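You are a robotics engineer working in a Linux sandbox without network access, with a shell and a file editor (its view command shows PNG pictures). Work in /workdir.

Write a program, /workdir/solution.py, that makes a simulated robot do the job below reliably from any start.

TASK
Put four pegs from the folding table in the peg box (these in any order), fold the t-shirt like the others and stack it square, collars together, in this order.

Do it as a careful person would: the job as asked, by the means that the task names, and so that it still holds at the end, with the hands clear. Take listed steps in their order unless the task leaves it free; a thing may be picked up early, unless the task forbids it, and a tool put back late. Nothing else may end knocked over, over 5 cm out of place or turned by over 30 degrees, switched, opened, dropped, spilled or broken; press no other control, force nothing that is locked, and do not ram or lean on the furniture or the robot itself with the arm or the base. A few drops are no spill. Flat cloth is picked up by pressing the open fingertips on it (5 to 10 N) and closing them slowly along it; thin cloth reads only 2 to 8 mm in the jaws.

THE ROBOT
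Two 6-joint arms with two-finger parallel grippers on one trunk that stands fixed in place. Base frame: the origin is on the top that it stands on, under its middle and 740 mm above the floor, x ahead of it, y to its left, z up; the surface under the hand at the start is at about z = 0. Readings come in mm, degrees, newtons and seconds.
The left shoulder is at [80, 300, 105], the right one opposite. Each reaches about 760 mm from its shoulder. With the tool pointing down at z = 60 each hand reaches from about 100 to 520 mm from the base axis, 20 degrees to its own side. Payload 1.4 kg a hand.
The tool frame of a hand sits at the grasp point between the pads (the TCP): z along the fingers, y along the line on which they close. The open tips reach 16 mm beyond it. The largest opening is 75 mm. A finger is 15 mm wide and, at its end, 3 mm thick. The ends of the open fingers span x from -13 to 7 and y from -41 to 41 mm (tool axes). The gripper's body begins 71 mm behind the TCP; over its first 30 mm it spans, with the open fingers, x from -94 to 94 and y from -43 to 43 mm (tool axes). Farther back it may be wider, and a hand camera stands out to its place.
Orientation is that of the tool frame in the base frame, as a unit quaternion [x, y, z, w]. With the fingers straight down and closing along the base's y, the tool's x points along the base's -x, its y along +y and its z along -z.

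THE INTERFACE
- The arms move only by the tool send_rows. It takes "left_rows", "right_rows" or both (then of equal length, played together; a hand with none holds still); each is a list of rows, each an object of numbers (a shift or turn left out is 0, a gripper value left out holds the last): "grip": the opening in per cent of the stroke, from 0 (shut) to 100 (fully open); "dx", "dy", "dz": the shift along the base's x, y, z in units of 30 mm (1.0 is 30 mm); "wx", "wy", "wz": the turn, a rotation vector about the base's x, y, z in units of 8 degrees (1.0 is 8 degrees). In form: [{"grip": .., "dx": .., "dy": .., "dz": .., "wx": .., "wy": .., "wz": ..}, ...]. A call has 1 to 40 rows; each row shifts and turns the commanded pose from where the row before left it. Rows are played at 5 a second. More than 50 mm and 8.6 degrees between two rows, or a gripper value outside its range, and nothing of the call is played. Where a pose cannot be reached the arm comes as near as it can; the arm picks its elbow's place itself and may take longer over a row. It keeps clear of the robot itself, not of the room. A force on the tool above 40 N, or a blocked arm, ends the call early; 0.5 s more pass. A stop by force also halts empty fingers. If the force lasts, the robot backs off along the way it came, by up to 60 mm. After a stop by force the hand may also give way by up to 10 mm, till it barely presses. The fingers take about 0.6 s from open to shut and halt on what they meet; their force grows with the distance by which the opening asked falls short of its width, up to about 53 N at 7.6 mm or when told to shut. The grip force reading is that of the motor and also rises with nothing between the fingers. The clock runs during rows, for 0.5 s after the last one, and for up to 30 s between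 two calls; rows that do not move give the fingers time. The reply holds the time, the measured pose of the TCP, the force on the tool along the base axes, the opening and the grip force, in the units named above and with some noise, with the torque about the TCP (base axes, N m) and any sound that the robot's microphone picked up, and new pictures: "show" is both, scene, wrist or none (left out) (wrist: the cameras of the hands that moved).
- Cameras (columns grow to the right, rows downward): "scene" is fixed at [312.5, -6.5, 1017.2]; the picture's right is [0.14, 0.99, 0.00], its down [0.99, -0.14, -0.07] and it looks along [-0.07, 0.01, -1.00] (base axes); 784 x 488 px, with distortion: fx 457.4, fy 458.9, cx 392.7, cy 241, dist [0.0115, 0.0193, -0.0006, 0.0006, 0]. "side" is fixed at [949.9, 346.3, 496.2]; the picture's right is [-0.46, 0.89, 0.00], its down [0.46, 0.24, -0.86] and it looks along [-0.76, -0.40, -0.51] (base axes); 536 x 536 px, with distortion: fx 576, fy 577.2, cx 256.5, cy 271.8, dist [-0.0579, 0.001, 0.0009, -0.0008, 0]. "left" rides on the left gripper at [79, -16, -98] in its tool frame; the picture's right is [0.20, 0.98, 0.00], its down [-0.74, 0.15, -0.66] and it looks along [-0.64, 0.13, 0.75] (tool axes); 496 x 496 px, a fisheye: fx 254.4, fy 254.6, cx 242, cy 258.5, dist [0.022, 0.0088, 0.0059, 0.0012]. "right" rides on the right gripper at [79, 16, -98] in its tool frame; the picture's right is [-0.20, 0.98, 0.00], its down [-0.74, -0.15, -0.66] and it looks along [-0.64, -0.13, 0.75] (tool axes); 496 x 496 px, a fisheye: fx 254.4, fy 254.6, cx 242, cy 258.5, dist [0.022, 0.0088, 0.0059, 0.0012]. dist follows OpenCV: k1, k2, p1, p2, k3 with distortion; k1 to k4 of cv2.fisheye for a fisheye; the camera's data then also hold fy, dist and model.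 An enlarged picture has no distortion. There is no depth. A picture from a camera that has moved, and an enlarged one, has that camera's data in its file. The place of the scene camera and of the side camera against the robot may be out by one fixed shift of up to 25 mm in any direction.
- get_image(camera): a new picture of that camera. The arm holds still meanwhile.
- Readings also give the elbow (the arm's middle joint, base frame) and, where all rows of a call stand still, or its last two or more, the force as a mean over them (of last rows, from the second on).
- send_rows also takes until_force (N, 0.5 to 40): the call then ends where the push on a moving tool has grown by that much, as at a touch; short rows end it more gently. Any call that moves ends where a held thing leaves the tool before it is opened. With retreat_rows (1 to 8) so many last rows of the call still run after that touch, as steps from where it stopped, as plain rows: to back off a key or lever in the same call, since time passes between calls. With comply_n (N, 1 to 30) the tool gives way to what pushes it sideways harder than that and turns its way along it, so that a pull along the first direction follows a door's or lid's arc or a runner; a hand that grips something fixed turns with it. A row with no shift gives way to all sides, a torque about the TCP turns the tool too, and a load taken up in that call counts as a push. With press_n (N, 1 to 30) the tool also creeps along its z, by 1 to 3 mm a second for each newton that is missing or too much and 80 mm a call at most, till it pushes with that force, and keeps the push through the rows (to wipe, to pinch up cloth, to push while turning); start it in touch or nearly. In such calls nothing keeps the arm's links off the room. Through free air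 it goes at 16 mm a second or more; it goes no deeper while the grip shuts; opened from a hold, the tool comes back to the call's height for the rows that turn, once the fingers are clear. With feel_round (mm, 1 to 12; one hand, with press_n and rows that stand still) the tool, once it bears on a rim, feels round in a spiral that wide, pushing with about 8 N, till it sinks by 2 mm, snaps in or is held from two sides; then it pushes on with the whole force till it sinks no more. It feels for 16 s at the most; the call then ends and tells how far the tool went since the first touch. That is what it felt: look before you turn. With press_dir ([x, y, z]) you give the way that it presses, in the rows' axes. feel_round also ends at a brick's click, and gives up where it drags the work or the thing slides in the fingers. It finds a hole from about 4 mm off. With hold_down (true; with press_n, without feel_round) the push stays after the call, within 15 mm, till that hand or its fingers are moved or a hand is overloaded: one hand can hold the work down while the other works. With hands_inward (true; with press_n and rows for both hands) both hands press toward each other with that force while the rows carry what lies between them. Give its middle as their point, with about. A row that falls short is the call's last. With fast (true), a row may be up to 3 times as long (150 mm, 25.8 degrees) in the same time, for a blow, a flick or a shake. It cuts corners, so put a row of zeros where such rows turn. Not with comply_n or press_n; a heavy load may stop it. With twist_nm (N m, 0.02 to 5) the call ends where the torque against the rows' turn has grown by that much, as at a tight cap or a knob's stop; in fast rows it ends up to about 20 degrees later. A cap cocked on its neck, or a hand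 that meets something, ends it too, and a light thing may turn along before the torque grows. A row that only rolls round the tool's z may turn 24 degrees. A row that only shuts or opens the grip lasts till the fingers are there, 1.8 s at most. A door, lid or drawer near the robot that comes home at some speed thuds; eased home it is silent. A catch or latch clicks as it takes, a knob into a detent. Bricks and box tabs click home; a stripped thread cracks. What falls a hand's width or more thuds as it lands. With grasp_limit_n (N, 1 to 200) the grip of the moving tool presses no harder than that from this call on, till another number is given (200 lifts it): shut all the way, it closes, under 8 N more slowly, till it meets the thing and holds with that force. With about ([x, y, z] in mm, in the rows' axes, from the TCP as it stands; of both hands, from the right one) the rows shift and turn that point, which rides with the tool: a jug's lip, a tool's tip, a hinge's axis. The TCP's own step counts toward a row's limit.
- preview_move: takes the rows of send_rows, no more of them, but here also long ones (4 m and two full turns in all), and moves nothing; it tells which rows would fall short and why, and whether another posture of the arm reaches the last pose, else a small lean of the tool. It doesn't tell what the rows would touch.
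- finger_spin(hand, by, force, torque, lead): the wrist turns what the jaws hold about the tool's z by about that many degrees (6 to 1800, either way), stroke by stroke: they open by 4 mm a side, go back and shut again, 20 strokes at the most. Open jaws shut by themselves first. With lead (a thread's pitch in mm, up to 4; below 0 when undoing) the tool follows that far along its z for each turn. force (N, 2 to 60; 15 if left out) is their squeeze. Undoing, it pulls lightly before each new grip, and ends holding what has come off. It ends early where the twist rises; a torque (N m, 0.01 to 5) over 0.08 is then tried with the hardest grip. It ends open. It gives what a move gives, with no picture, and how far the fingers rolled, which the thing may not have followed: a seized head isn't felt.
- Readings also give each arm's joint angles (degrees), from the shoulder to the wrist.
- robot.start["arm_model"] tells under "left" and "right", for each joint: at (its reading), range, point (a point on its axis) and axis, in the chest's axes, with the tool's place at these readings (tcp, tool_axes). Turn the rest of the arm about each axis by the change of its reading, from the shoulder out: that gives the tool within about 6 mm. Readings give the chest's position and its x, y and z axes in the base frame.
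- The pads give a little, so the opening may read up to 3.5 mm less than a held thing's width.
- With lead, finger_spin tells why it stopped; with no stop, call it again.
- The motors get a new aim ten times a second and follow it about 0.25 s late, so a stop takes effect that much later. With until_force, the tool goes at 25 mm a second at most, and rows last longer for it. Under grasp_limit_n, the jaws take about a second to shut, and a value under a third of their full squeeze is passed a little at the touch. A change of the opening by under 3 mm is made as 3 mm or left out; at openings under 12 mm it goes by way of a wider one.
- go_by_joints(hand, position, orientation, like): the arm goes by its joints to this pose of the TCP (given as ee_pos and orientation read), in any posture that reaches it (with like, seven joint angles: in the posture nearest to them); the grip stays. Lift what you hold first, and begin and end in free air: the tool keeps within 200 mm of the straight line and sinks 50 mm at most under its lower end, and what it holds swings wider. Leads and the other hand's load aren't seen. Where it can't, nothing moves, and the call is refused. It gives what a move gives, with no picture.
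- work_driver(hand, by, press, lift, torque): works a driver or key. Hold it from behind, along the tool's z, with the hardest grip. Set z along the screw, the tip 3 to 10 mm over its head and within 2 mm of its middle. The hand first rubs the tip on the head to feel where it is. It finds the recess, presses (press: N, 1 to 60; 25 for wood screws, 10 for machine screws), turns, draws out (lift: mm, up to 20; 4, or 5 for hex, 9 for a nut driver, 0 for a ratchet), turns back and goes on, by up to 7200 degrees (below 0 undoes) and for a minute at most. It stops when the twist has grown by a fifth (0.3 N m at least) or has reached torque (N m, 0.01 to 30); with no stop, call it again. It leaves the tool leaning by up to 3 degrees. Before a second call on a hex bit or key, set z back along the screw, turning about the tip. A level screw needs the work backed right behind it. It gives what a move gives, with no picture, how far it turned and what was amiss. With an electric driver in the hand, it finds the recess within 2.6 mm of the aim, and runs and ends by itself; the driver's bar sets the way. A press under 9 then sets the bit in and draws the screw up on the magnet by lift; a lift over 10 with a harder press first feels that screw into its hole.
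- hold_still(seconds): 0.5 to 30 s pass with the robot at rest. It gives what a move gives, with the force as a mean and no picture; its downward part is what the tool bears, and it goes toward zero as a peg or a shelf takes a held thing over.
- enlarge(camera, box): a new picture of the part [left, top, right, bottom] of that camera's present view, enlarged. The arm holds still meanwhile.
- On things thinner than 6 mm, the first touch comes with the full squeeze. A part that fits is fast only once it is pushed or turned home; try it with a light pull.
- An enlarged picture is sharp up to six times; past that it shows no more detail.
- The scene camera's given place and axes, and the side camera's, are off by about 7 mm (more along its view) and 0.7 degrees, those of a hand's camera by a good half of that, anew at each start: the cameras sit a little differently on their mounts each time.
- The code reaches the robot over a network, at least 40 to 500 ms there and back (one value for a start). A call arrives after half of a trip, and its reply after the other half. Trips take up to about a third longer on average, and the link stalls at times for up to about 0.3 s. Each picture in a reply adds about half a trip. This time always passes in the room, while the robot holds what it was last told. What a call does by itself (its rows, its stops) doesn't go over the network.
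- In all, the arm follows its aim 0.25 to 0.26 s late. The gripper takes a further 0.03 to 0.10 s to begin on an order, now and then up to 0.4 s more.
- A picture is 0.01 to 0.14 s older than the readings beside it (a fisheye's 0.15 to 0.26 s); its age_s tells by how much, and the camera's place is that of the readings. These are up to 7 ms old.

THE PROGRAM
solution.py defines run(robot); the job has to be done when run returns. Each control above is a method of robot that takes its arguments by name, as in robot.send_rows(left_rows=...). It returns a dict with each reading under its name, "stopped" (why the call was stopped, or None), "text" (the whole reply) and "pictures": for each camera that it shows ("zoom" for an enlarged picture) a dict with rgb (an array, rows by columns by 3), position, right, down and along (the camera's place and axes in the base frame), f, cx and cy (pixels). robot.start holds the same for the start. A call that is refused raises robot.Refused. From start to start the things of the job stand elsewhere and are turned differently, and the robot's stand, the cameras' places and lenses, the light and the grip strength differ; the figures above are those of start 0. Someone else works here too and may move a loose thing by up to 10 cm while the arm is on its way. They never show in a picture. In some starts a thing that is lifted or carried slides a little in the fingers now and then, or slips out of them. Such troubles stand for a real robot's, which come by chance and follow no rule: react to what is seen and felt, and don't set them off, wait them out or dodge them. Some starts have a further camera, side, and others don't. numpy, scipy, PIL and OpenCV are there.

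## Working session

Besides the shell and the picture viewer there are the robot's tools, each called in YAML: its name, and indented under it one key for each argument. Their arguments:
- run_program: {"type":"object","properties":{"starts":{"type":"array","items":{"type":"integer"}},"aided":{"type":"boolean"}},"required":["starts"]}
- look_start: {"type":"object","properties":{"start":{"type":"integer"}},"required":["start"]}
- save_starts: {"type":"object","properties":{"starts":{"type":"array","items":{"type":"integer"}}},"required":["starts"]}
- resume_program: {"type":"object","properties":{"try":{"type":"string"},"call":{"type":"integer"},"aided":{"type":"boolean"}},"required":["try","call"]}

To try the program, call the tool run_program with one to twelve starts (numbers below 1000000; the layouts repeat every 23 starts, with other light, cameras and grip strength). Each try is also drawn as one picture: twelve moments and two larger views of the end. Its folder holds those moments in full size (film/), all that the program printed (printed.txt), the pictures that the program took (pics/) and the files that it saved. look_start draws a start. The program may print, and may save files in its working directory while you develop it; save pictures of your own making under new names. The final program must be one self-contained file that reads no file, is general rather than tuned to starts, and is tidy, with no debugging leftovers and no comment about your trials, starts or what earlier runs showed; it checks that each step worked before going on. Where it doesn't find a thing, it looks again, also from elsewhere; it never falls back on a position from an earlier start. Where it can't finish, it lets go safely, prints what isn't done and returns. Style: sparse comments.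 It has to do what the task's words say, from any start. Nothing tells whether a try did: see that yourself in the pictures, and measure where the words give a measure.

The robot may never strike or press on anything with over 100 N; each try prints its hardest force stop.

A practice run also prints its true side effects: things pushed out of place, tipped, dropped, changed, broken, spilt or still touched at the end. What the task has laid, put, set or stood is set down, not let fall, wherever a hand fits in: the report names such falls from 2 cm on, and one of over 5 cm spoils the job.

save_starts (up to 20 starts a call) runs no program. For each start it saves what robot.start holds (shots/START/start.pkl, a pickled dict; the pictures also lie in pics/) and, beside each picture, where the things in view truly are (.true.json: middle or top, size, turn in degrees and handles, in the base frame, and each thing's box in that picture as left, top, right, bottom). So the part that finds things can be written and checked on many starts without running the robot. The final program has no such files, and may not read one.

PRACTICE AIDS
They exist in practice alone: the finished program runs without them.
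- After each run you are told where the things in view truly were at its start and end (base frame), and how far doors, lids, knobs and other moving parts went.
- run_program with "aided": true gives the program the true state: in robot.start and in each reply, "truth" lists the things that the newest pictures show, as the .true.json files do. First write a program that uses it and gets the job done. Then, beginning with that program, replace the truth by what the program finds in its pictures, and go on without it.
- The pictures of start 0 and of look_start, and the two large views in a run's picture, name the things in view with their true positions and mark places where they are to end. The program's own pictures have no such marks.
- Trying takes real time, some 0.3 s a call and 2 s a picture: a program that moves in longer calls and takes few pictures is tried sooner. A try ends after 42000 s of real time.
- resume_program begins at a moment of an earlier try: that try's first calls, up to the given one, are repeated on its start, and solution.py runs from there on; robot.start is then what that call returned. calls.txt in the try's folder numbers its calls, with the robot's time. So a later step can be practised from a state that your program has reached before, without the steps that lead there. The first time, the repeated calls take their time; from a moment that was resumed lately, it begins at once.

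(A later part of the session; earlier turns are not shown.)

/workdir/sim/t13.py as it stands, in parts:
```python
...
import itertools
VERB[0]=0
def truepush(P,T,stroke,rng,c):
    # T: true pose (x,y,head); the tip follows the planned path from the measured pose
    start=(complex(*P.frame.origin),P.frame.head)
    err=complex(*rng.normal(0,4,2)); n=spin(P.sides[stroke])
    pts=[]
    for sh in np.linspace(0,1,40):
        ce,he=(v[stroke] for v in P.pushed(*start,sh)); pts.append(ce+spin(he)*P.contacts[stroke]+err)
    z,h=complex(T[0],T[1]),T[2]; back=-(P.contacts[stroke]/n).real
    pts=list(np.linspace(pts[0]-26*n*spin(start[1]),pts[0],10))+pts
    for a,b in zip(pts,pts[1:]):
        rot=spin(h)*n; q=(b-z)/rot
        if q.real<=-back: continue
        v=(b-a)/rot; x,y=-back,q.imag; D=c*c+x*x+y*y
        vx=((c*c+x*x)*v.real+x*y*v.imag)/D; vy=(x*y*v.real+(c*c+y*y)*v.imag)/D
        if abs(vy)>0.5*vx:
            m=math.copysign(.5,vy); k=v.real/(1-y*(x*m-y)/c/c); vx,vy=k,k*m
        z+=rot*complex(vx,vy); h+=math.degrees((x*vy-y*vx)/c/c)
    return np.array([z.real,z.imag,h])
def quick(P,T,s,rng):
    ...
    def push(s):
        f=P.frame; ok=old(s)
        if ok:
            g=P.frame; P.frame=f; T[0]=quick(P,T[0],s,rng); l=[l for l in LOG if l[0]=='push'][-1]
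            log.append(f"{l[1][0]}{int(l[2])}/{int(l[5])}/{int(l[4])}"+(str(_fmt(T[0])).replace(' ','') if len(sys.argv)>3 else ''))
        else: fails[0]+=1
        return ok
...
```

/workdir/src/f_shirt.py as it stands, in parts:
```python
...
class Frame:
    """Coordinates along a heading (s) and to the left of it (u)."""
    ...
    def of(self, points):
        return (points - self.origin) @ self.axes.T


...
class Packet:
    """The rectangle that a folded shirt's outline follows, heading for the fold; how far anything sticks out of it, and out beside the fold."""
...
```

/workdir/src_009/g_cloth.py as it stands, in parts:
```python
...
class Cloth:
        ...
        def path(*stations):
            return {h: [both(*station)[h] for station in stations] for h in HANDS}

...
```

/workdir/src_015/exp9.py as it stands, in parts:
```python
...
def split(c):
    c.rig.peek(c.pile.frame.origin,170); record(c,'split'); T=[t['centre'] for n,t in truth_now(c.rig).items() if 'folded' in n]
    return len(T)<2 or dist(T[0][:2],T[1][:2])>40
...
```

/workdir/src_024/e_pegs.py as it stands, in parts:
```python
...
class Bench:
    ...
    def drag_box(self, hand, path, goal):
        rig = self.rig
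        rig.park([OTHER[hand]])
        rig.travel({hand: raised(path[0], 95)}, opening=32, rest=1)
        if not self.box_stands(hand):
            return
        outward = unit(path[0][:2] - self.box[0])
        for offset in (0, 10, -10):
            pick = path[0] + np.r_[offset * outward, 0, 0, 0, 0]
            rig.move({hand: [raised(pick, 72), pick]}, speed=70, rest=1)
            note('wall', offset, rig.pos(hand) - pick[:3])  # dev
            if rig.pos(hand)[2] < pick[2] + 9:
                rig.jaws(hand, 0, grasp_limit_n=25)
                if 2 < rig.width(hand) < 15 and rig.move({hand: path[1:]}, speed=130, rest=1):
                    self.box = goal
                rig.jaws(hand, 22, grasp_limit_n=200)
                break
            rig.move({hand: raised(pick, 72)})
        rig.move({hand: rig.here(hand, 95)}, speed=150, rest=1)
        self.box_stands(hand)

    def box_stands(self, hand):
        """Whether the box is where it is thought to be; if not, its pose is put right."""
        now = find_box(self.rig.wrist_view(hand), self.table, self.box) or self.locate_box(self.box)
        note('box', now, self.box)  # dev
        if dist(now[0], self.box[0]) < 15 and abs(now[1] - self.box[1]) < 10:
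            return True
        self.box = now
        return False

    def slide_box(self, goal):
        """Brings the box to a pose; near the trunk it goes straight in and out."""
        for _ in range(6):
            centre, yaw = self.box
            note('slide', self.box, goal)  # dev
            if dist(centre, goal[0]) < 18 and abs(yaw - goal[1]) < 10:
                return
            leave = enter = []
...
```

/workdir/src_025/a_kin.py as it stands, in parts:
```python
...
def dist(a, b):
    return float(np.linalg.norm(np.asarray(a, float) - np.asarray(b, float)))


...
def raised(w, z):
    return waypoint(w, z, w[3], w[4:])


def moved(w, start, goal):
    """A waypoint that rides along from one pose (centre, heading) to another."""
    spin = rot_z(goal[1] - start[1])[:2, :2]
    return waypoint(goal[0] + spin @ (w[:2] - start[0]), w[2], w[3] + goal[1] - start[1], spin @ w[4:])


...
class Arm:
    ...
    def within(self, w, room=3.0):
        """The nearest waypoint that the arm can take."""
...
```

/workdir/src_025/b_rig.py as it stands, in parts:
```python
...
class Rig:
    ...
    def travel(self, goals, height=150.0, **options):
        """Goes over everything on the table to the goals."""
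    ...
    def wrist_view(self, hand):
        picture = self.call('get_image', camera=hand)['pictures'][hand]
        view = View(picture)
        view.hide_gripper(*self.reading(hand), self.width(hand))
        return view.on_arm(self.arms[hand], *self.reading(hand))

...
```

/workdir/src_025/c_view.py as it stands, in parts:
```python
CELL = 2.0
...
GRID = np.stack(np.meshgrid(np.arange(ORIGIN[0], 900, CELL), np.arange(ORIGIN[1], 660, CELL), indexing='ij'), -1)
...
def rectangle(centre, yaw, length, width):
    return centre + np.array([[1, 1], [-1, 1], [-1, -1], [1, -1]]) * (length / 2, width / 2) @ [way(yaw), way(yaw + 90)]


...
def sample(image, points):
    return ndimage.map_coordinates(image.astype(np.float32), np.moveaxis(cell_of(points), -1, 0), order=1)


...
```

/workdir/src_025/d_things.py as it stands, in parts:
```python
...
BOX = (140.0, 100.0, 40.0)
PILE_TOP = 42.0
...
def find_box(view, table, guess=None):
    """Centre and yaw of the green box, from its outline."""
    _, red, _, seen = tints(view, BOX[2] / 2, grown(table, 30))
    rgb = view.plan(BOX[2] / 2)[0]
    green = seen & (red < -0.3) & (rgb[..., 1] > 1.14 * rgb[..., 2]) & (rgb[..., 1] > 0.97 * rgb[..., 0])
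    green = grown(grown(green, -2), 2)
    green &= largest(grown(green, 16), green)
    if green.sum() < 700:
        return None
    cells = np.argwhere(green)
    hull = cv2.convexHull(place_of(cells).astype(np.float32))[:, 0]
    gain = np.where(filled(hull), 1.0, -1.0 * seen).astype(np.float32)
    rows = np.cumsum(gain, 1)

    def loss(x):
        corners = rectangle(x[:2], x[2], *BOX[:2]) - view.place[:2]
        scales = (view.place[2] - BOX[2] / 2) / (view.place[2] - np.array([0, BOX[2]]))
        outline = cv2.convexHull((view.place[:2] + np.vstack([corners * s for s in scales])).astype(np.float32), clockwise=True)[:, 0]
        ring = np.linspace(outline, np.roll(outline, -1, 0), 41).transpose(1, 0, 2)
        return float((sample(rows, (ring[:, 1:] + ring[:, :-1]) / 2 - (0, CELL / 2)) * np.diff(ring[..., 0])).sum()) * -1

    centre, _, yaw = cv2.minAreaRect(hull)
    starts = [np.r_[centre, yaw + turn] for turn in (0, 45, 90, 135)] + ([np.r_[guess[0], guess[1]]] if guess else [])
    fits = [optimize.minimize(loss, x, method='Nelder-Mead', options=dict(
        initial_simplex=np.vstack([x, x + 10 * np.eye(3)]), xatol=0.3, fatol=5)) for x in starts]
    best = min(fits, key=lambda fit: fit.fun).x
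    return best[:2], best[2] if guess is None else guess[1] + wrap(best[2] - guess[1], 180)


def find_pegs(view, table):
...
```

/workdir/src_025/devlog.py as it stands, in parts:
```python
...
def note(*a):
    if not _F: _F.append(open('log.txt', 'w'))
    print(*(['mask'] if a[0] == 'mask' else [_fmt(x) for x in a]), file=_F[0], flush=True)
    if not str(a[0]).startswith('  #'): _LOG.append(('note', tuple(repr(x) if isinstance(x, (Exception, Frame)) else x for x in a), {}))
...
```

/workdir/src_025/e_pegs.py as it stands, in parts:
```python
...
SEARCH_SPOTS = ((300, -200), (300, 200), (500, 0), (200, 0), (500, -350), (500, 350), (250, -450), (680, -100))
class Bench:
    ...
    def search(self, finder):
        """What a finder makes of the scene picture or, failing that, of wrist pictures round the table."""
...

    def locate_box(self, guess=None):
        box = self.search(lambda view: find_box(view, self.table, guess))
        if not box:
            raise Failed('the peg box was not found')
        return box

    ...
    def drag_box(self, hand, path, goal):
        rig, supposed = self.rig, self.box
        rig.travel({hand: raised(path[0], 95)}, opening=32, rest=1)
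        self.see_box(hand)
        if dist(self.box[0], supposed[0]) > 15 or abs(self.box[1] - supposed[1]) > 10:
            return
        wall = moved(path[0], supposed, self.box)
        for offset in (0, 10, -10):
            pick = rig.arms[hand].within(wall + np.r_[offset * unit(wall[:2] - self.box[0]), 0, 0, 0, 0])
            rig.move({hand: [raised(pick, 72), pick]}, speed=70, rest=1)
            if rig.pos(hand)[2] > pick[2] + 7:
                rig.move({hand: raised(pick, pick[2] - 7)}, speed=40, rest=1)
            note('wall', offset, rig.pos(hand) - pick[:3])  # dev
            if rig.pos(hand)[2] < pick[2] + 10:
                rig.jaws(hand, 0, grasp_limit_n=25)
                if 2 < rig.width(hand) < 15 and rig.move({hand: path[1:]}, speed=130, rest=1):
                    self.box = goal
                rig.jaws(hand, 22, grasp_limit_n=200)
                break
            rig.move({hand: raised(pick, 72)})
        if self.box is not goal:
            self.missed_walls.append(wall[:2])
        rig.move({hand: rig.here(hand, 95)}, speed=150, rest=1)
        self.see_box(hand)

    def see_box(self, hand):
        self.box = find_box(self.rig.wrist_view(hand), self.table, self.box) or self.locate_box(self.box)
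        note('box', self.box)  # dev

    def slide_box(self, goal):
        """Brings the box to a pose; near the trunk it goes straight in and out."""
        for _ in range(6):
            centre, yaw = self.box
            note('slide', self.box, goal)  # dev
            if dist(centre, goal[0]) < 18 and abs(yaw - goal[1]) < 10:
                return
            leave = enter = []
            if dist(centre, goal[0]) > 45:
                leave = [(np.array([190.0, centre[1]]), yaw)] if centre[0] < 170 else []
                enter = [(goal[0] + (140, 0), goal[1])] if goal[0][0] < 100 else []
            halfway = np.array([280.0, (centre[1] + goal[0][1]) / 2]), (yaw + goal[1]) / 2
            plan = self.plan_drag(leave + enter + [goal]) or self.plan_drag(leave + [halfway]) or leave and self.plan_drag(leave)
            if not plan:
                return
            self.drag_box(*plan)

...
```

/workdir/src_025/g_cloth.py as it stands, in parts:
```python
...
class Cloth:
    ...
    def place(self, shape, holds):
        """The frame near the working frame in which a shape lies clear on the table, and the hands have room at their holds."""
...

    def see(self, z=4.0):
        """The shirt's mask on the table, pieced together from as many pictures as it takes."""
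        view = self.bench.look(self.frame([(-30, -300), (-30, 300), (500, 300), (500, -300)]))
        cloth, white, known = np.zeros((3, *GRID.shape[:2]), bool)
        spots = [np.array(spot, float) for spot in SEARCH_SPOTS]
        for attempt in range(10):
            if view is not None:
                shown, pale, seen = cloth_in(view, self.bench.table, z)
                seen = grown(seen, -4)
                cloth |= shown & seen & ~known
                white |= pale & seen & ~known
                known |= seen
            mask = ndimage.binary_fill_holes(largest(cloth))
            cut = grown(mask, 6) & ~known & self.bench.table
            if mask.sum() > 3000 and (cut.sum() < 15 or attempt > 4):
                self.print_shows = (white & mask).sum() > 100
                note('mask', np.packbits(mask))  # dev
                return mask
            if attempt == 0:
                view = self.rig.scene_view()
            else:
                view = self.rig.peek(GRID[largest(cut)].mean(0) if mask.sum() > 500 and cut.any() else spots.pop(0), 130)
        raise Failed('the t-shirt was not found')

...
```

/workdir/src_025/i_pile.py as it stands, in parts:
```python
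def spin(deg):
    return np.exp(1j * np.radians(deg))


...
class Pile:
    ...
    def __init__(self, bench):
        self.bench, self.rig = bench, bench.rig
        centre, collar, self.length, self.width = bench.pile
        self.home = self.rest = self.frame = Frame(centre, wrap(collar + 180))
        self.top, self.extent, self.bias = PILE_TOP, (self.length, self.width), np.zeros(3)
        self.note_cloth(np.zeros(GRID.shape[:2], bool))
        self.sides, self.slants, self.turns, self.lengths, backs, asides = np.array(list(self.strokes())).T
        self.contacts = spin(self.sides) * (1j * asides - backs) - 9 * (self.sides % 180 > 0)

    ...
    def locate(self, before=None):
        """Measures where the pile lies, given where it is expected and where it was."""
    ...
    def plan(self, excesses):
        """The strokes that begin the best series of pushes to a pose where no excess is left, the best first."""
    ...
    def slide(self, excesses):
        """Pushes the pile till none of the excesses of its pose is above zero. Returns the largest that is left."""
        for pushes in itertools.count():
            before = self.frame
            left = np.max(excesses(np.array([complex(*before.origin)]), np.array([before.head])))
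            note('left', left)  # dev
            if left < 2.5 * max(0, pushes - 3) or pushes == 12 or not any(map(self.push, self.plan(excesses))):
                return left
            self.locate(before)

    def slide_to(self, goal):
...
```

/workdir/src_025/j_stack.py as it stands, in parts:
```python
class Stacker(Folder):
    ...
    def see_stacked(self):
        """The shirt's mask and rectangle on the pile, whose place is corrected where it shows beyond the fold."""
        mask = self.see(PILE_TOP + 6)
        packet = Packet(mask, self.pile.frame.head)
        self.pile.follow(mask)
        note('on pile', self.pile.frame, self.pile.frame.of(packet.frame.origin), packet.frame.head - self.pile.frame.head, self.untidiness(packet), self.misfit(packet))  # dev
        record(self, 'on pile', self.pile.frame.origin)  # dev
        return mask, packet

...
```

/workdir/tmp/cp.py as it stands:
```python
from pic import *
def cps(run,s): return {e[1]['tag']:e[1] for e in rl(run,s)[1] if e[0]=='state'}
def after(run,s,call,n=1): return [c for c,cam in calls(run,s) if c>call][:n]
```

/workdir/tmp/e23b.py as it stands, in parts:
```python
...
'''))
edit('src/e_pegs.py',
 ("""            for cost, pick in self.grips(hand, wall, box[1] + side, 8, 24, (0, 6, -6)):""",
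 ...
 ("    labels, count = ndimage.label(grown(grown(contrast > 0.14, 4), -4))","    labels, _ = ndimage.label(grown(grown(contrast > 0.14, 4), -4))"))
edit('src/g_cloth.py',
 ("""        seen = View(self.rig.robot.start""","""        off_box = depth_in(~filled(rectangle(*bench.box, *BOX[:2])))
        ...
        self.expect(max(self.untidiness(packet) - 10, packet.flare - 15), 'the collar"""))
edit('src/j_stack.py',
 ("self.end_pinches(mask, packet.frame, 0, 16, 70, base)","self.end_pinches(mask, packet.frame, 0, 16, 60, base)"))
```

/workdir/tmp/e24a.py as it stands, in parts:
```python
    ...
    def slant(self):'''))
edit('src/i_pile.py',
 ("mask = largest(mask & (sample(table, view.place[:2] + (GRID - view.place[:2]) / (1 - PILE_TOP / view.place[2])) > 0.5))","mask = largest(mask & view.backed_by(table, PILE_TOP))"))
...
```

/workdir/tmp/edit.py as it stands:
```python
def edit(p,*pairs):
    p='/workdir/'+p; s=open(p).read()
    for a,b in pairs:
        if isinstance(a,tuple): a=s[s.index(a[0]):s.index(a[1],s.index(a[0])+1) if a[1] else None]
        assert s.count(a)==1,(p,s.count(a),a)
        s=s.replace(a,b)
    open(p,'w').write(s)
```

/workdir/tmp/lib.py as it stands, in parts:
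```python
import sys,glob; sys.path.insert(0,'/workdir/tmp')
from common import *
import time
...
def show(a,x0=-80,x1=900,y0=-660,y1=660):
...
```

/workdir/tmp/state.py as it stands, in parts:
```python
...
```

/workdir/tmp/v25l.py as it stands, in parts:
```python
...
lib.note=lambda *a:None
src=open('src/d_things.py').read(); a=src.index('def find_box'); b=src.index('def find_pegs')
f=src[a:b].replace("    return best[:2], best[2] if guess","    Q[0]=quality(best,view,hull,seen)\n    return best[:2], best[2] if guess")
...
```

```bash
cd /workdir/tmp; python3 - <<'E'
from edit import edit
edit('src/d_things.py',
('''    def loss(x):
        corners = rectangle(x[:2], x[2], *BOX[:2]) - view.place[:2]
        scales = (view.place[2] - BOX[2] / 2) / (view.place[2] - np.array([0, BOX[2]]))
        outline = cv2.convexHull((view.place[:2] + np.vstack([corners * s for s in scales])).astype(np.float32), clockwise=True)[:, 0]
        ring = np.linspace(outline, np.roll(outline, -1, 0), 41).transpose(1, 0, 2)
        return float((sample(rows, (ring[:, 1:] + ring[:, :-1]) / 2 - (0, CELL / 2)) * np.diff(ring[..., 0])).sum()) * -1
''','''    def silhouette(x):
        corners = rectangle(x[:2], x[2], *BOX[:2]) - view.place[:2]
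        scales = (view.place[2] - BOX[2] / 2) / (view.place[2] - np.array([0, BOX[2]]))
        return cv2.convexHull((view.place[:2] + np.vstack([corners * s for s in scales])).astype(np.float32), clockwise=True)[:, 0]

    def loss(x):
        corners = silhouette(x)
        ring = np.linspace(corners, np.roll(corners, -1, 0), 41).transpose(1, 0, 2)
        return -float((sample(rows, (ring[:, 1:] + ring[:, :-1]) / 2 - (0, CELL / 2)) * np.diff(ring[..., 0])).sum())
'''),
("""    best = min(fits, key=lambda fit: fit.fun).x
""","""    best = min(fits, key=lambda fit: fit.fun).x
    if not 0.55 < cv2.contourArea(hull) / cv2.contourArea(silhouette(best)) < 1.4:
        return None
"""))
edit('src/e_pegs.py',
(("""        rig, supposed = self.rig, self.box
""","""        for offset in (0, 10, -10):"""),
"""        rig, supposed = self.rig, self.box
        rig.travel({hand: raised(path[0], 95)}, opening=32, rest=1)
        if not self.box_stands(hand):
            return
        wall = rig.arms[hand].within(moved(path[0], supposed, self.box))
        if dist(rig.aim[hand][:2], wall[:2]) > 40:
            rig.travel({hand: raised(wall, 95)})
"""),
("""        self.see_box(hand)

""","""        self.box_stands(hand)

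"""),
(("    def see_box(self, hand):","    def slide_box(self, goal):"),
'''    def box_stands(self, hand):
        """Measures the box from a hand, and after a surprise from elsewhere. Returns whether it stands where it was thought to."""
        supposed = self.box

        def finder(view):
            return find_box(view, self.table, supposed)

        def expected(box):
            return box and dist(box[0], supposed[0]) < 15 and abs(box[1] - supposed[1]) < 10

        seen = finder(self.rig.wrist_view(hand))
        self.box = seen if expected(seen) else self.search(finder) or seen or supposed
        note('box', seen, self.box)  # dev
        return expected(self.box)

'''),
("""    def locate_box(self, guess=None):
        box = self.search(lambda view: find_box(view, self.table, guess))
""","""    def locate_box(self):
        box = self.search(lambda view: find_box(view, self.table))
"""))
edit('src/g_cloth.py',
("    def see(self, z=4.0):","    def see(self, z=4.0, likely=()):"),
("spots = [np.array(spot, float) for spot in SEARCH_SPOTS]","spots = [np.array(spot, float) for spot in (*likely, *SEARCH_SPOTS)]"))
edit('src/j_stack.py',
("mask = self.see(PILE_TOP + 6)","mask = self.see(PILE_TOP + 6, [self.pile.frame.origin])"))
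E
cd ..; cat > tmp/v25m.py <<'E'
import re,glob,numpy as np
pairs=[];allr=[]
for f in sorted(glob.glob('/workdir/runs/02[245]_start*/log.txt')):
    L=open(f).read().split('\n'); p=None; hist={}; on=0; out=[]
    for l in L:
        if l.startswith('on pile'): on=1
        if l.startswith('push '): p=l
        elif l.startswith('pile at') and p:
            n=[float(x) for x in re.findall(r'-?\d+\.?\d*',l)]; q=[float(x) for x in re.findall(r'-?\d+\.?\d*',p)]
            t=(n[2]-n[7]+45)%90-45; key=(q[0],on)
            if q[3]>=55:
                if key in hist: pairs.append((np.sum([h[0] for h in hist[key]])/(60+np.sum([h[1] for h in hist[key]]))*q[3],t,q[3]))
                hist.setdefault(key,[]).append((t,q[3])); allr.append((q[0],on,q[1],q[2],q[3],t,p.split()[1]=='left'))
            p=None
P=np.array(pairs); print(len(P),'corr',np.corrcoef(P[:,0],P[:,1])[0,1],'rms',np.sqrt(np.mean(P[:,1]**2)),[round(np.sqrt(np.mean((P[:,1]-g*P[:,0])**2)),1) for g in(.5,.8,1,1.3)])
A=np.array(allr)
for side in(0,90,180,270):
  for on in(0,1):
    for left in (0,1):
      r=A[(A[:,0]==side)&(A[:,1]==on)&(A[:,6]==left)]
      if len(r)>3:
        X=np.c_[r[:,4]/100,r[:,3]]; k=np.linalg.lstsq(X,r[:,5],rcond=None)[0]; print(side,on,left,len(r),'per100mm %.1f per turn %.2f'%tuple(k),'rms %.1f -> %.1f'%(np.sqrt(np.mean(r[:,5]**2)),np.std(r[:,5]-X@k)))
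E
python3 tmp/v25m.py
```

```text
140 corr 0.5166298110952668 rms 7.506264859626067 [np.float64(6.6), np.float64(6.4), np.float64(6.5), np.float64(6.9)]
0 0 1 11 per100mm 4.7 per turn -0.09 rms 7.0 -> 5.4
0 1 1 8 per100mm 2.2 per turn 0.11 rms 5.1 -> 4.9
90 0 0 10 per100mm -1.8 per turn 0.01 rms 3.2 -> 2.7
90 0 1 7 per100mm 0.0 per turn 0.28 rms 2.4 -> 0.8
90 1 0 46 per100mm -0.1 per turn 0.11 rms 6.7 -> 6.5
90 1 1 37 per100mm -4.0 per turn 0.04 rms 7.0 -> 5.3
180 0 0 14 per100mm -6.7 per turn 0.04 rms 8.5 -> 2.6
270 0 1 88 per100mm 4.4 per turn 0.02 rms 8.4 -> 6.6
270 1 1 11 per100mm 15.8 per turn 0.44 rms 12.1 -> 3.5
```

```bash
cd /workdir/tmp; python3 - <<'E'
from edit import edit
edit('src/i_pile.py',
("- 9 * (self.sides % 180 > 0)","- 6 * (self.sides % 180 > 0)"),
("""            if left < 2.5 * max(0, pushes - 3) or pushes == 12 or not any(map(self.push, self.plan(excesses))):
                return left
            self.locate(before)
""","""            strokes = self.plan(excesses) if left >= 2.5 * max(0, pushes - 3) and pushes < 14 else []
            stroke = next(filter(self.push, strokes), None)
            if stroke is None:
                return left
            expected = self.frame
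            self.locate(before)
            if expected is not before:
                self.learn(stroke, self.frame.head - expected.head)

    def learn(self, stroke, overturn):
        \"\"\"Shifts the contacts on a side against the turn that a push made beyond its plan.\"\"\"
        lever = math.radians(overturn) * 72 ** 2 / (self.lengths[stroke] + 90)
        self.contacts[self.sides == self.sides[stroke]] += 1j * spin(self.sides[stroke]) * np.clip(lever, -6, 6)
"""))
E
cd ../sim; sed -e 's/T\[0\]=quick(P,T\[0\],s,rng)/T[0]=truepush(P,T[0],s,rng,c)/' -e 's/    z,h=complex(T\[0\],T\[1\]),T\[2\]; back=-(P.contacts\[stroke\]\/n).real/    z,h=complex(T[0],T[1])+COM*spin(T[2]),T[2]; back=-((P.contacts[stroke]-COM)\/n).real/' -e 's/    return np.array(\[z.real,z.imag,h\])/    z-=COM*spin(h); return np.array([z.real,z.imag,h])/' -e 's/^VERB\[0\]=0/VERB[0]=0; COM=float(__import__("os").environ["COM"])\nif __import__("os").environ["L"]=="0": Pile.learn=lambda *a:None/' -e 's/rng.normal(0,4,2)/rng.normal(0,2.5,2)/' t13.py > t19.py
(COM=7 L=0 timeout 560 python3 -u t19.py "(15,2,7,14,8,10,0,16)" 1 > ../tmp/o1.txt 2>&1 &); COM=7 L=1 timeout 560 python3 -u t19.py "(15,2,7,14,8,10,0,16)" 1 > ../tmp/o2.txt 2>&1; sleep 20; for f in o1 o2; do awk '{n=gsub(/[lr][0-9]+\/[0-9]+/,"&"); sub(/fails.*/,""); print $0, "pushes", n}' ../tmp/$f.txt; echo; done
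```

```text
15 c80 -4 [529  -5   3] -15 [ 2 -1  0]  pushes 15
2 c85 2 [522  38  -2] -3 [15  5  1]  pushes 11
7 c72 -4 [500  42  -1] -9 [ 8  6 -4]  pushes 9
14 c88 -16 [524   5   0] 0 [ 4 16  0]  pushes 11
8 c82 -18 [519   4  -3] 2 [-17   7   9]  pushes 12
10 c73 -6 [522 -15  -4] -8 [-5 -9 -8]  pushes 11
0 c80 -3 [529   0  -2] -6 [9 3 1]  pushes 9
16 c65 -12 [523   7   3] 3 [21 -3 -3]  pushes 13

15 c80 -4 [529  -5   3] -15 [ 2 -1  0]  pushes 15
2 c85 2 [522  38  -2] -3 [15  5  1]  pushes 11
7 c72 -4 [500  42  -1] -9 [ 8  6 -4]  pushes 9
14 c88 -16 [524   5   0] 0 [ 4 16  0]  pushes 11
8 c82 -18 [519   4  -3] 2 [-17   7   9]  pushes 12
10 c73 -6 [522 -15  -4] -8 [-5 -9 -8]  pushes 11
0 c80 -3 [529   0  -2] -6 [9 3 1]  pushes 9
16 c65 -12 [523   7   3] 3 [21 -3 -3]  pushes 13
```

```bash
cd /workdir/sim; sed -i 's/T\[0\]=truepush(P,T\[0\],s,rng,c);/T[0]=truepush(P,T[0],s,rng,c); P.frame=g;/' t19.py
(COM=7 L=1 timeout 560 python3 -u t19.py "(15,2,7,14,8,10,0,16)" 1 > ../tmp/o1.txt 2>&1 &); COM=-6 L=1 timeout 560 python3 -u t19.py "(15,2,7,14,8,10,0,16)" 1 > ../tmp/o2.txt 2>&1; sleep 20; for f in o1 o2; do awk '{n=gsub(/[lr][0-9]+\/[0-9]+/,"&"); sub(/fails.*/,""); print $0, "pushes", n}' ../tmp/$f.txt; echo; done
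```

```text
15 c80 0 [534  -6   5] -8 [-4 -8 -1]  pushes 11
2 c85 -12 [523   2   3] -15 [-2 -5  1]  pushes 10
7 c72 2 [501  28   9] -13 [ 4 -2  1]  pushes 8
14 c88 0 [511  36   6] -9 [ 6  7 -2]  pushes 11
8 c82 -20 [517   0  -2] -12 [-1  4  2]  pushes 12
10 c73 -7 [522 -15  -4] -11 [-3 -6 -6]  pushes 11
0 c80 -14 [513  -1  -4] -15 [0 2 1]  pushes 8
16 c65 -10 [514 -14  -1] -2 [22  6 -4]  pushes 9

15 c80 -5 [521  -9   4] -14 [-3  1 -2]  pushes 9
2 c85 -22 [500   0  -6] -8 [-8 -8  6]  pushes 9
7 c72 -20 [496  12   1] -8 [ 0  0 -7]  pushes 10
14 c88 -10 [505  30   4] -5 [-8  7  6]  pushes 9
8 c82 1 [512 -14 -10] -9 [-8  7  8]  pushes 14
10 c73 -14 [518  13  -1] -12 [4 4 0]  pushes 10
0 c80 -11 [519 -16   1] -8 [ 2 14  1]  pushes 7
16 c65 -7 [498  28  11] -10 [ 7  1 -5]  pushes 7
```

```bash
cd /workdir; cat > tmp/v25n.py <<'E'
from state import *
import lib,re
lib.note=lambda *a:None
rows=[]
for run in ('022','024','025'):
  for d in sorted(glob.glob(f'/workdir/runs/{run}_start*/log.pkl')):
    s=int(re.search(r'start(\d+)',d).group(1)); L=rl(run,s)[1]; m=None; got=None; pk=None;n=0
    for e in L:
        if e[0]=='state' and e[1]['tag']=='stacked': break
        if e[0]=='note' and e[1][0]=='mask': m=e[1][1]
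        if e[0]=='state' and e[1]['tag']=='packet': pk=m
        if e[0]=='note' and e[1][0]=='TRUTH' and e[1][1]=='on pile': got=(m,e[1][3]); n+=1
    if not got: continue
    un=lambda m:np.unpackbits(m)[:GRID[...,0].size].reshape(GRID.shape[:2]).astype(bool)
    mask=un(got[0]); y=[t for t in got[1] if t[0].startswith('folded y')]
    if not y: continue
    F=Frame(y[0][1][:2],y[0][2]-90); su=F.of(outline(mask)); P=Packet(mask,F.head); c=F.of(rectangle(P.frame.origin,P.frame.head,*P.size)); K=Packet(un(pk),0)
    row=[su[:,0].max()+1-114.5,-su[:,0].min()+1-114.5,su[:,1].max()+1-94.5,-su[:,1].min()+1-94.5,c[[0,3],0].mean()-114.5,-c[[1,2],0].mean()-114.5,c[:2,1].mean()-94.5,-c[2:,1].mean()-94.5,P.frame.head-F.head,*P.size,*K.size]
    rows.append(row); print(run,s,n,np.round(row[:4]).astype(int),np.round(row[4:8]).astype(int),round(row[8]),np.round(row[9:]).astype(int))
R=np.array(rows); print(R.mean(0).round(1)); print(R.std(0).round(1))
E
python3 tmp/v25n.py
```

```text
022 139 1 [ 7  6 -3  5] [ 4  4 -5 -1] 3 [237 183 234 179]
022 142 1 [ -8  10 -14  -4] [-12   3 -14 -12] 3 [220 164 203 166]
022 144 1 [-9 25 23 32] [-36  15  10  18] 10 [211 221 226 183]
022 145 1 [11 13 -9  2] [  7   8 -12  -3] 2 [245 174 230 169]
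022 149 1 [-3 -2 -5 -2] [ -7  -7 -12  -6] 2 [215 170 225 167]
022 151 1 [ -9   9 -10   1] [-14   4 -12  -4] 3 [218 173 202 168]
022 152 1 [-3 12  2 15] [-5 10  1 11] 2 [234 201 233 195]
022 156 1 [20 27 -2 11] [14 20 -1  0] 6 [264 189 250 178]
024 160 1 [-14  16 -12  -5] [-15  10 -14  -8] 2 [224 167 206 170]
024 161 1 [-4 13  9  0] [-7  9  6 -2] 1 [231 193 202 189]
024 164 1 [-1  6 10  6] [-5  1  5  3] 0 [225 196 228 190]
024 167 1 [-12  17  -5  -2] [-14  12  -8  -7] 1 [228 174 201 171]
024 168 1 [ 8 15 52  0] [-1 12  2 -4] 3 [240 187 221 185]
024 171 1 [ 0  3 -6 -5] [-5 -5 -9 -9] 0 [219 171 223 167]
024 174 1 [-7 -2 -3 10] [-11  -6  -4  -4] 4 [212 182 222 177]
024 175 1 [-5  5 -1  2] [-13  -3 -11  -1] 5 [214 178 228 175]
024 179 1 [-6 -5  7  7] [-12  -7  -2   0] 0 [210 187 214 182]
024 182 1 [-12  18   4  -2] [-14  11   2  -6] 2 [226 185 196 178]
025 185 1 [-1  2  9 18] [-3  0  8 13] 3 [226 211 223 205]
025 186 1 [-4 11 -7  8] [-7  1 -8 -5] 4 [223 177 225 167]
025 193 1 [-10   9   0  11] [-20   2  -1   4] 6 [212 193 203 182]
025 196 1 [ 0 14 -7  0] [-2  6 -9 -7] 3 [234 174 227 172]
025 199 1 [-10   7   9   3] [-16   3   6  -4] 1 [216 191 197 182]
025 200 1 [4 7 4 8] [-2  2  1 -1] 2 [229 189 230 180]
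025 201 1 [ 7  6  2 14] [4 5 1 4] 1 [238 194 235 185]
025 203 1 [-2  3 -8 -5] [-11  -5 -10  -9] 4 [213 170 228 170]
025 204 1 [ 0  8 -6 -9] [ -3   4  -8 -12] 0 [231 169 226 168]
[ -2.3   9.3   1.1   4.3  -7.7   3.9  -3.7  -1.9   2.7 225.7 183.8 219.9
 177.7]
[ 7.7  7.4 12.8  8.7  9.5  6.9  7.2  7.   2.2 12.2 13.4 13.5  9.5]
```

```bash
cd /workdir; python3 - <<'E'
import glob,re
for f in sorted(glob.glob('runs/02[1245]_start*/log.txt')):
    L=open(f).read().split('\n'); op=[];out=[]
    for l in L:
        if l.startswith('open '): op.append([round(float(x)) for x in re.findall(r'-?\d+\.?\d*',l)[:3]])
        if l.startswith('expect the collar'): out.append('C'+l.split()[-1])
        if l.startswith('spoilt the'): out.append('!'+l[11:22])
    if any(o[1]>6 or o[0]>15 or o[2]>12 for o in op): print(f[5:17],op,out)
E
python3 - <<'E'
import glob,re
for run in ('022','024','025'):
  d=[]
  for f in sorted(glob.glob(f'/workdir/runs/{run}_start*/log.txt')):
    t=open(f).read(); c=dict((m[0],int(m[1])) for m in re.findall(r'CHECKPOINT (\w+) \d+ (\d+)',t)[::-1]); n=len(re.findall(r'^stage',t.split('CHECKPOINT spread')[0],re.M))
    if 'packet' in c: d.append((round((c['spread']-c['heap'])/(n-1)),c['strip']-c['spread'],c['packet']-c['strip']))
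  print(run,d)
E
```

```text
021_start117 [[16, 22, -1], [9, 18, 1]] ['C-14.62']
021_start124 [[8, 10, 1]] ['C-8.13']
021_start125 [[8, 11, -3]] ['C-14.73']
021_start131 [[16, 44, -2], [8, -18, -2]] ['C-2.6']
022_start144 [[9, 22, -2], [10, 21, -1]] ['C-12.36']
022_start149 [[6, -7, 31], [3, 12, 18]] ['C-15.13']
022_start152 [[8, -12, 17], [5, -1, 7], [16, -7, 3]] ['!left side i', 'C-11.55']
024_start160 [[12, 40, 1], [8, -4, -6]] ['C-14.1']
024_start167 [[8, -36, 26], [5, 9, 3]] ['C-9.93']
024_start171 [[28, 8, 27], [7, -6, -4]] ['C-14.66']
024_start174 [[6, -20, 25], [6, 4, 18]] ['C-14.85']
024_start175 [[6, 29, 19], [6, -3, 13]] ['C-14.34']
025_start186 [[5, 15, -3], [4, 6, -4]] ['C-11.0']
025_start192 [[9, 22, 2], [8, 22, -2]] ['C4.86', '!collar is n']
025_start199 [[8, 10, -1]] ['C-5.16']
025_start204 [[12, -14, 14]] ['C-13.74']
022 [(524, 1049, 614), (571, 866, 625), (560, 1508, 756), (544, 939, 747), (588, 987, 773), (498, 823, 546), (546, 5044, 309), (518, 805, 596)]
024 [(462, 986, 409), (481, 815, 441), (456, 760, 320), (392, 694, 416), (465, 826, 399), (475, 1006, 391), (620, 1116, 389), (480, 997, 436), (532, 1003, 457), (449, 909, 558), (510, 978, 470)]
025 [(1548, 1049, 390), (1417, 1455, 439), (1504, 1011, 523), (1534, 1018, 394), (1264, 1802, 503), (1213, 2558, 424), (1342, 1589, 488), (1452, 2137, 510), (1286, 1796, 466)]
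```

```bash
cd /workdir; ls; ls src; wc -l src/*.py; cat build.sh
```

```text
__pycache__
build.sh
old
pics
runs
shots
sim
solution.py
src
src_009
src_010
src_011
src_015
src_016
src_017
src_018
src_019
src_021
src_022
src_024
src_025
start0
tmp
a_kin.py
b_rig.py
c_view.py
d_things.py
devlog.py
e_pegs.py
exp10.py
exp11.py
exp12.py
exp13.py
exp14.py
exp15.py
exp5.py
exp6.py
exp7.py
exp8.py
exp9.py
f_shirt.py
g_cloth.py
h_fold.py
i_pile.py
j_stack.py
z_run.py
   271 src/a_kin.py
   250 src/b_rig.py
   229 src/c_view.py
   157 src/d_things.py
    76 src/devlog.py
   331 src/e_pegs.py
    37 src/exp10.py
    23 src/exp11.py
    12 src/exp12.py
    21 src/exp13.py
    17 src/exp14.py
    19 src/exp15.py
    14 src/exp5.py
    51 src/exp6.py
    62 src/exp7.py
    59 src/exp8.py
    33 src/exp9.py
   144 src/f_shirt.py
   372 src/g_cloth.py
   138 src/h_fold.py
   249 src/i_pile.py
   143 src/j_stack.py
    27 src/z_run.py
  2735 total
#!/bin/bash
# usage: build.sh expN  |  build.sh final
cd /workdir
if [ "$1" = final ]; then cat src/[a-j]_*.py src/z_run.py | grep -v '# dev$' > solution.py
else cat src/[a-j]_*.py src/z_run.py src/devlog.py src/$1.py > solution.py; fi
python3 -m py_compile solution.py && wc -l solution.py
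```

```bash
cd /workdir; cat src/j_stack.py
```

```text
class Stacker(Folder):
    """Brings the folded shirt onto the pile."""

    def __init__(self, bench):
        super().__init__(bench)
        self.pile = Pile(bench)

    def clear_space(self):
        """Pushes the pile aside where it leaves too little room to spread the shirt."""
        pile = self.pile
        pile.locate()
        pile.home = pile.rest = pile.frame
        options = []
        for shift in (0, 50, 75, 100, 125):
            centre = pile.home.origin + (0, math.copysign(shift, pile.home.origin[1]))
            if shift == 0 or pile.room(np.array(complex(*centre)), np.array(pile.home.head)) > 12:
                options.append((self.choose_frame((centre, *self.bench.pile[1:]))[0] + 120 * (shift > 0) + shift, shift, centre))
        _, shift, centre = min(options)
        if shift:
            pile.rest = Frame(centre, pile.home.head)
            pile.note_cloth(grown(self.see(20.0), 4))
            pile.slide_to(pile.rest)
            pile.rest = pile.frame
        self.frame = self.laid = self.choose_frame(self.bench.pile)[1]

    def set_down(self, hand):
        """With the pile in the working space, the shirt is left as a heap next to the trunk."""
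        if self.pile.lies_at(self.pile.rest):
            return super().set_down(hand)
        here = self.rig.aim[hand]
        self.rig.move({hand: [raised(here, max(here[2], 130)), self.over(hand, (here[:2] + self.frame(100, 0)) / 2, 450),
                              self.over(hand, self.frame(100, 0), 520), self.over(hand, self.frame(100, 0), 70)]}, 260)
        self.let_go([hand])

    def station(self, hand, w, source, frame, z):
        """The waypoint that has a hand's fingertips, which pinched at w, at a height when the packet has moved from source to frame."""
        arm = self.rig.arms[hand]
        fit = arm.within(raised(moved(w, (source.origin, source.head), (frame.origin, frame.head)), z + 8))
        return arm.within(raised(fit - np.r_[10 * attitude(fit)[:2, 2], 0, 0, 0, 0], z + tip_drop(fit, 4)))

    def transfer(self, mask, packet, base):
        """Draws the packet by its fold up a ramp, so that it hardly drags on the pile, and lays it down about its collar end."""
        pile, long = self.pile, np.clip(packet.size[0], 212, 240)
        source = Frame(packet.frame(packet.size[0] / 2, 0), packet.frame.head)
        goal = Frame(pile.frame(long / 2 + 9, 0), pile.frame.head)
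        start, aside = goal.of(source.origin)
        ramp = [(radius * way(slope) + (-long, PILE_TOP + 8)) for radius, slope in (
            (43, 120), (100, 58), (long - 38, 42), (long - 32, 26), (long - 20, 12), (long, 0.5))]
        ramp = [(start - 0.2 * base, base + 38)] + [point for point in ramp[:2] if point[0] > start] + ramp[2:]
        shares = np.r_[np.interp([s for s, _ in ramp[:-4]], (start, max(ramp[-4][0] - 25, start + 1)), (1, 0)), 0, 0, 0, 0]
        stations = [(Frame(goal(s, share * aside), goal.head + share * (source.head - goal.head)), z) for (s, z), share in zip(ramp, shares)]

        def creep(w):
            return 14 * closing_way(w, -source.axes[0])

        def course(hand, w):
            held = w + np.r_[creep(w) + 15 * attitude(w)[:2, 2], 0, 0, 0, 0]
            return [self.station(hand, held, source, *station) for station in stations]

        paths = self.choose(self.end_pinches(mask, packet.frame, 0, 16, 60, base), course)
        if paths is None:
            self.miss('the pile is out of reach')
        self.pinch(paths, {h: creep(path[1]) for h, path in paths.items()})
        self.carry({h: path[2:] for h, path in paths.items()}, [130] + [180] * (len(stations) - 2) + [130], rest=1)
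        note('laid', {h: self.rig.pos(h) - p[-1][:3] for h, p in paths.items()})  # dev
        self.let_go(paths, dict.fromkeys(paths, 9 * goal.axes[0]))

    def misfit(self, packet):
        """How far the packet's edges lie from the pile's, at the worst corner."""
        corners = self.pile.frame.of(rectangle(packet.frame.origin, packet.frame.head, *packet.size))
        return np.abs(corners - rectangle(np.zeros(2), 0, self.pile.length, self.pile.width)).max()

    def see_stacked(self):
        """The shirt's mask and rectangle on the pile, whose place is corrected where it shows beyond the fold."""
        mask = self.see(PILE_TOP + 6, [self.pile.frame.origin])
        packet = Packet(mask, self.pile.frame.head)
        self.pile.follow(mask)
        note('on pile', self.pile.frame, self.pile.frame.of(packet.frame.origin), packet.frame.head - self.pile.frame.head, self.untidiness(packet), self.misfit(packet))  # dev
        record(self, 'on pile', self.pile.frame.origin)  # dev
        return mask, packet

    def lay_on_pile(self, head):
        pile = self.pile

        def fetch():
            mask = self.see(8.0)
            self.transfer(mask, Packet(mask, head), 0.0)

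        self.insist(fetch)
        for attempt in range(3):
            mask, packet = self.see_stacked()
            short = pile.length / 2 - pile.frame.of(packet.frame(packet.size[0] / 2, 0))[0]
            if attempt == 2 or short + max(packet.size[0] - pile.length, 0) / 2 < 19:
                break
            with contextlib.suppress(Missed):
                self.transfer(mask, packet, PILE_TOP)
        self.expect(max(self.untidiness(packet), self.misfit(packet) - 20) - 6, 'the t-shirt does not lie square on the pile')
        pile.load(mask)

    def make_room(self):
        """Takes a spoilt shirt off the pile and pushes the pile away, so that the shirt can be spread again."""
        pile = self.pile
        for _ in range(4):
            mask = self.see(20.0)
            lying_on = grown(mask, -14) & filled(rectangle(pile.frame.origin, pile.frame.head, pile.length, pile.width))
            if lying_on.sum() < 20:
                break
            spot = min(GRID[lying_on], key=lambda p: dist(p, pile.frame.origin))
            for hand in sorted(HANDS, key=lambda h: self.rig.arms[h].span(spot)):
                paths = self.choose({hand: self.pinches(hand, spot, pile.frame.head, 0.1)})
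                if paths:
                    with contextlib.suppress(Spoilt):
                        self.pinch(paths)
                        self.set_down(hand)
                    break
        pile.note_cloth(grown(mask, 4))
        pile.locate()
        pile.slide_to(pile.rest)
        pile.rest = pile.frame

    def stack(self):
        pile = self.pile
        self.clear_space()
        for _ in range(7):
            try:
                mask, head = self.fold()
                pile.note_cloth(grown(mask, 4))
                pile.locate()
                if pile.slide(functools.partial(pile.out_of_line, Packet(mask, head).frame)) > 50:
                    raise Failed('the pile could not be brought within reach')
                return self.lay_on_pile(head)
            except (Spoilt, *MISREADINGS):
                note('SPOILT', repr(__import__('sys').exc_info()[1]))  # dev
                if not pile.lies_at(pile.rest):
                    self.make_room()
        raise Failed('the t-shirt could not be folded and stacked neatly')

    def inspect(self):
        _, packet = self.see_stacked()
        if max(self.untidiness(packet), self.misfit(packet) - 20) > 8:
            raise Failed('the t-shirt does not lie square on the pile')
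```

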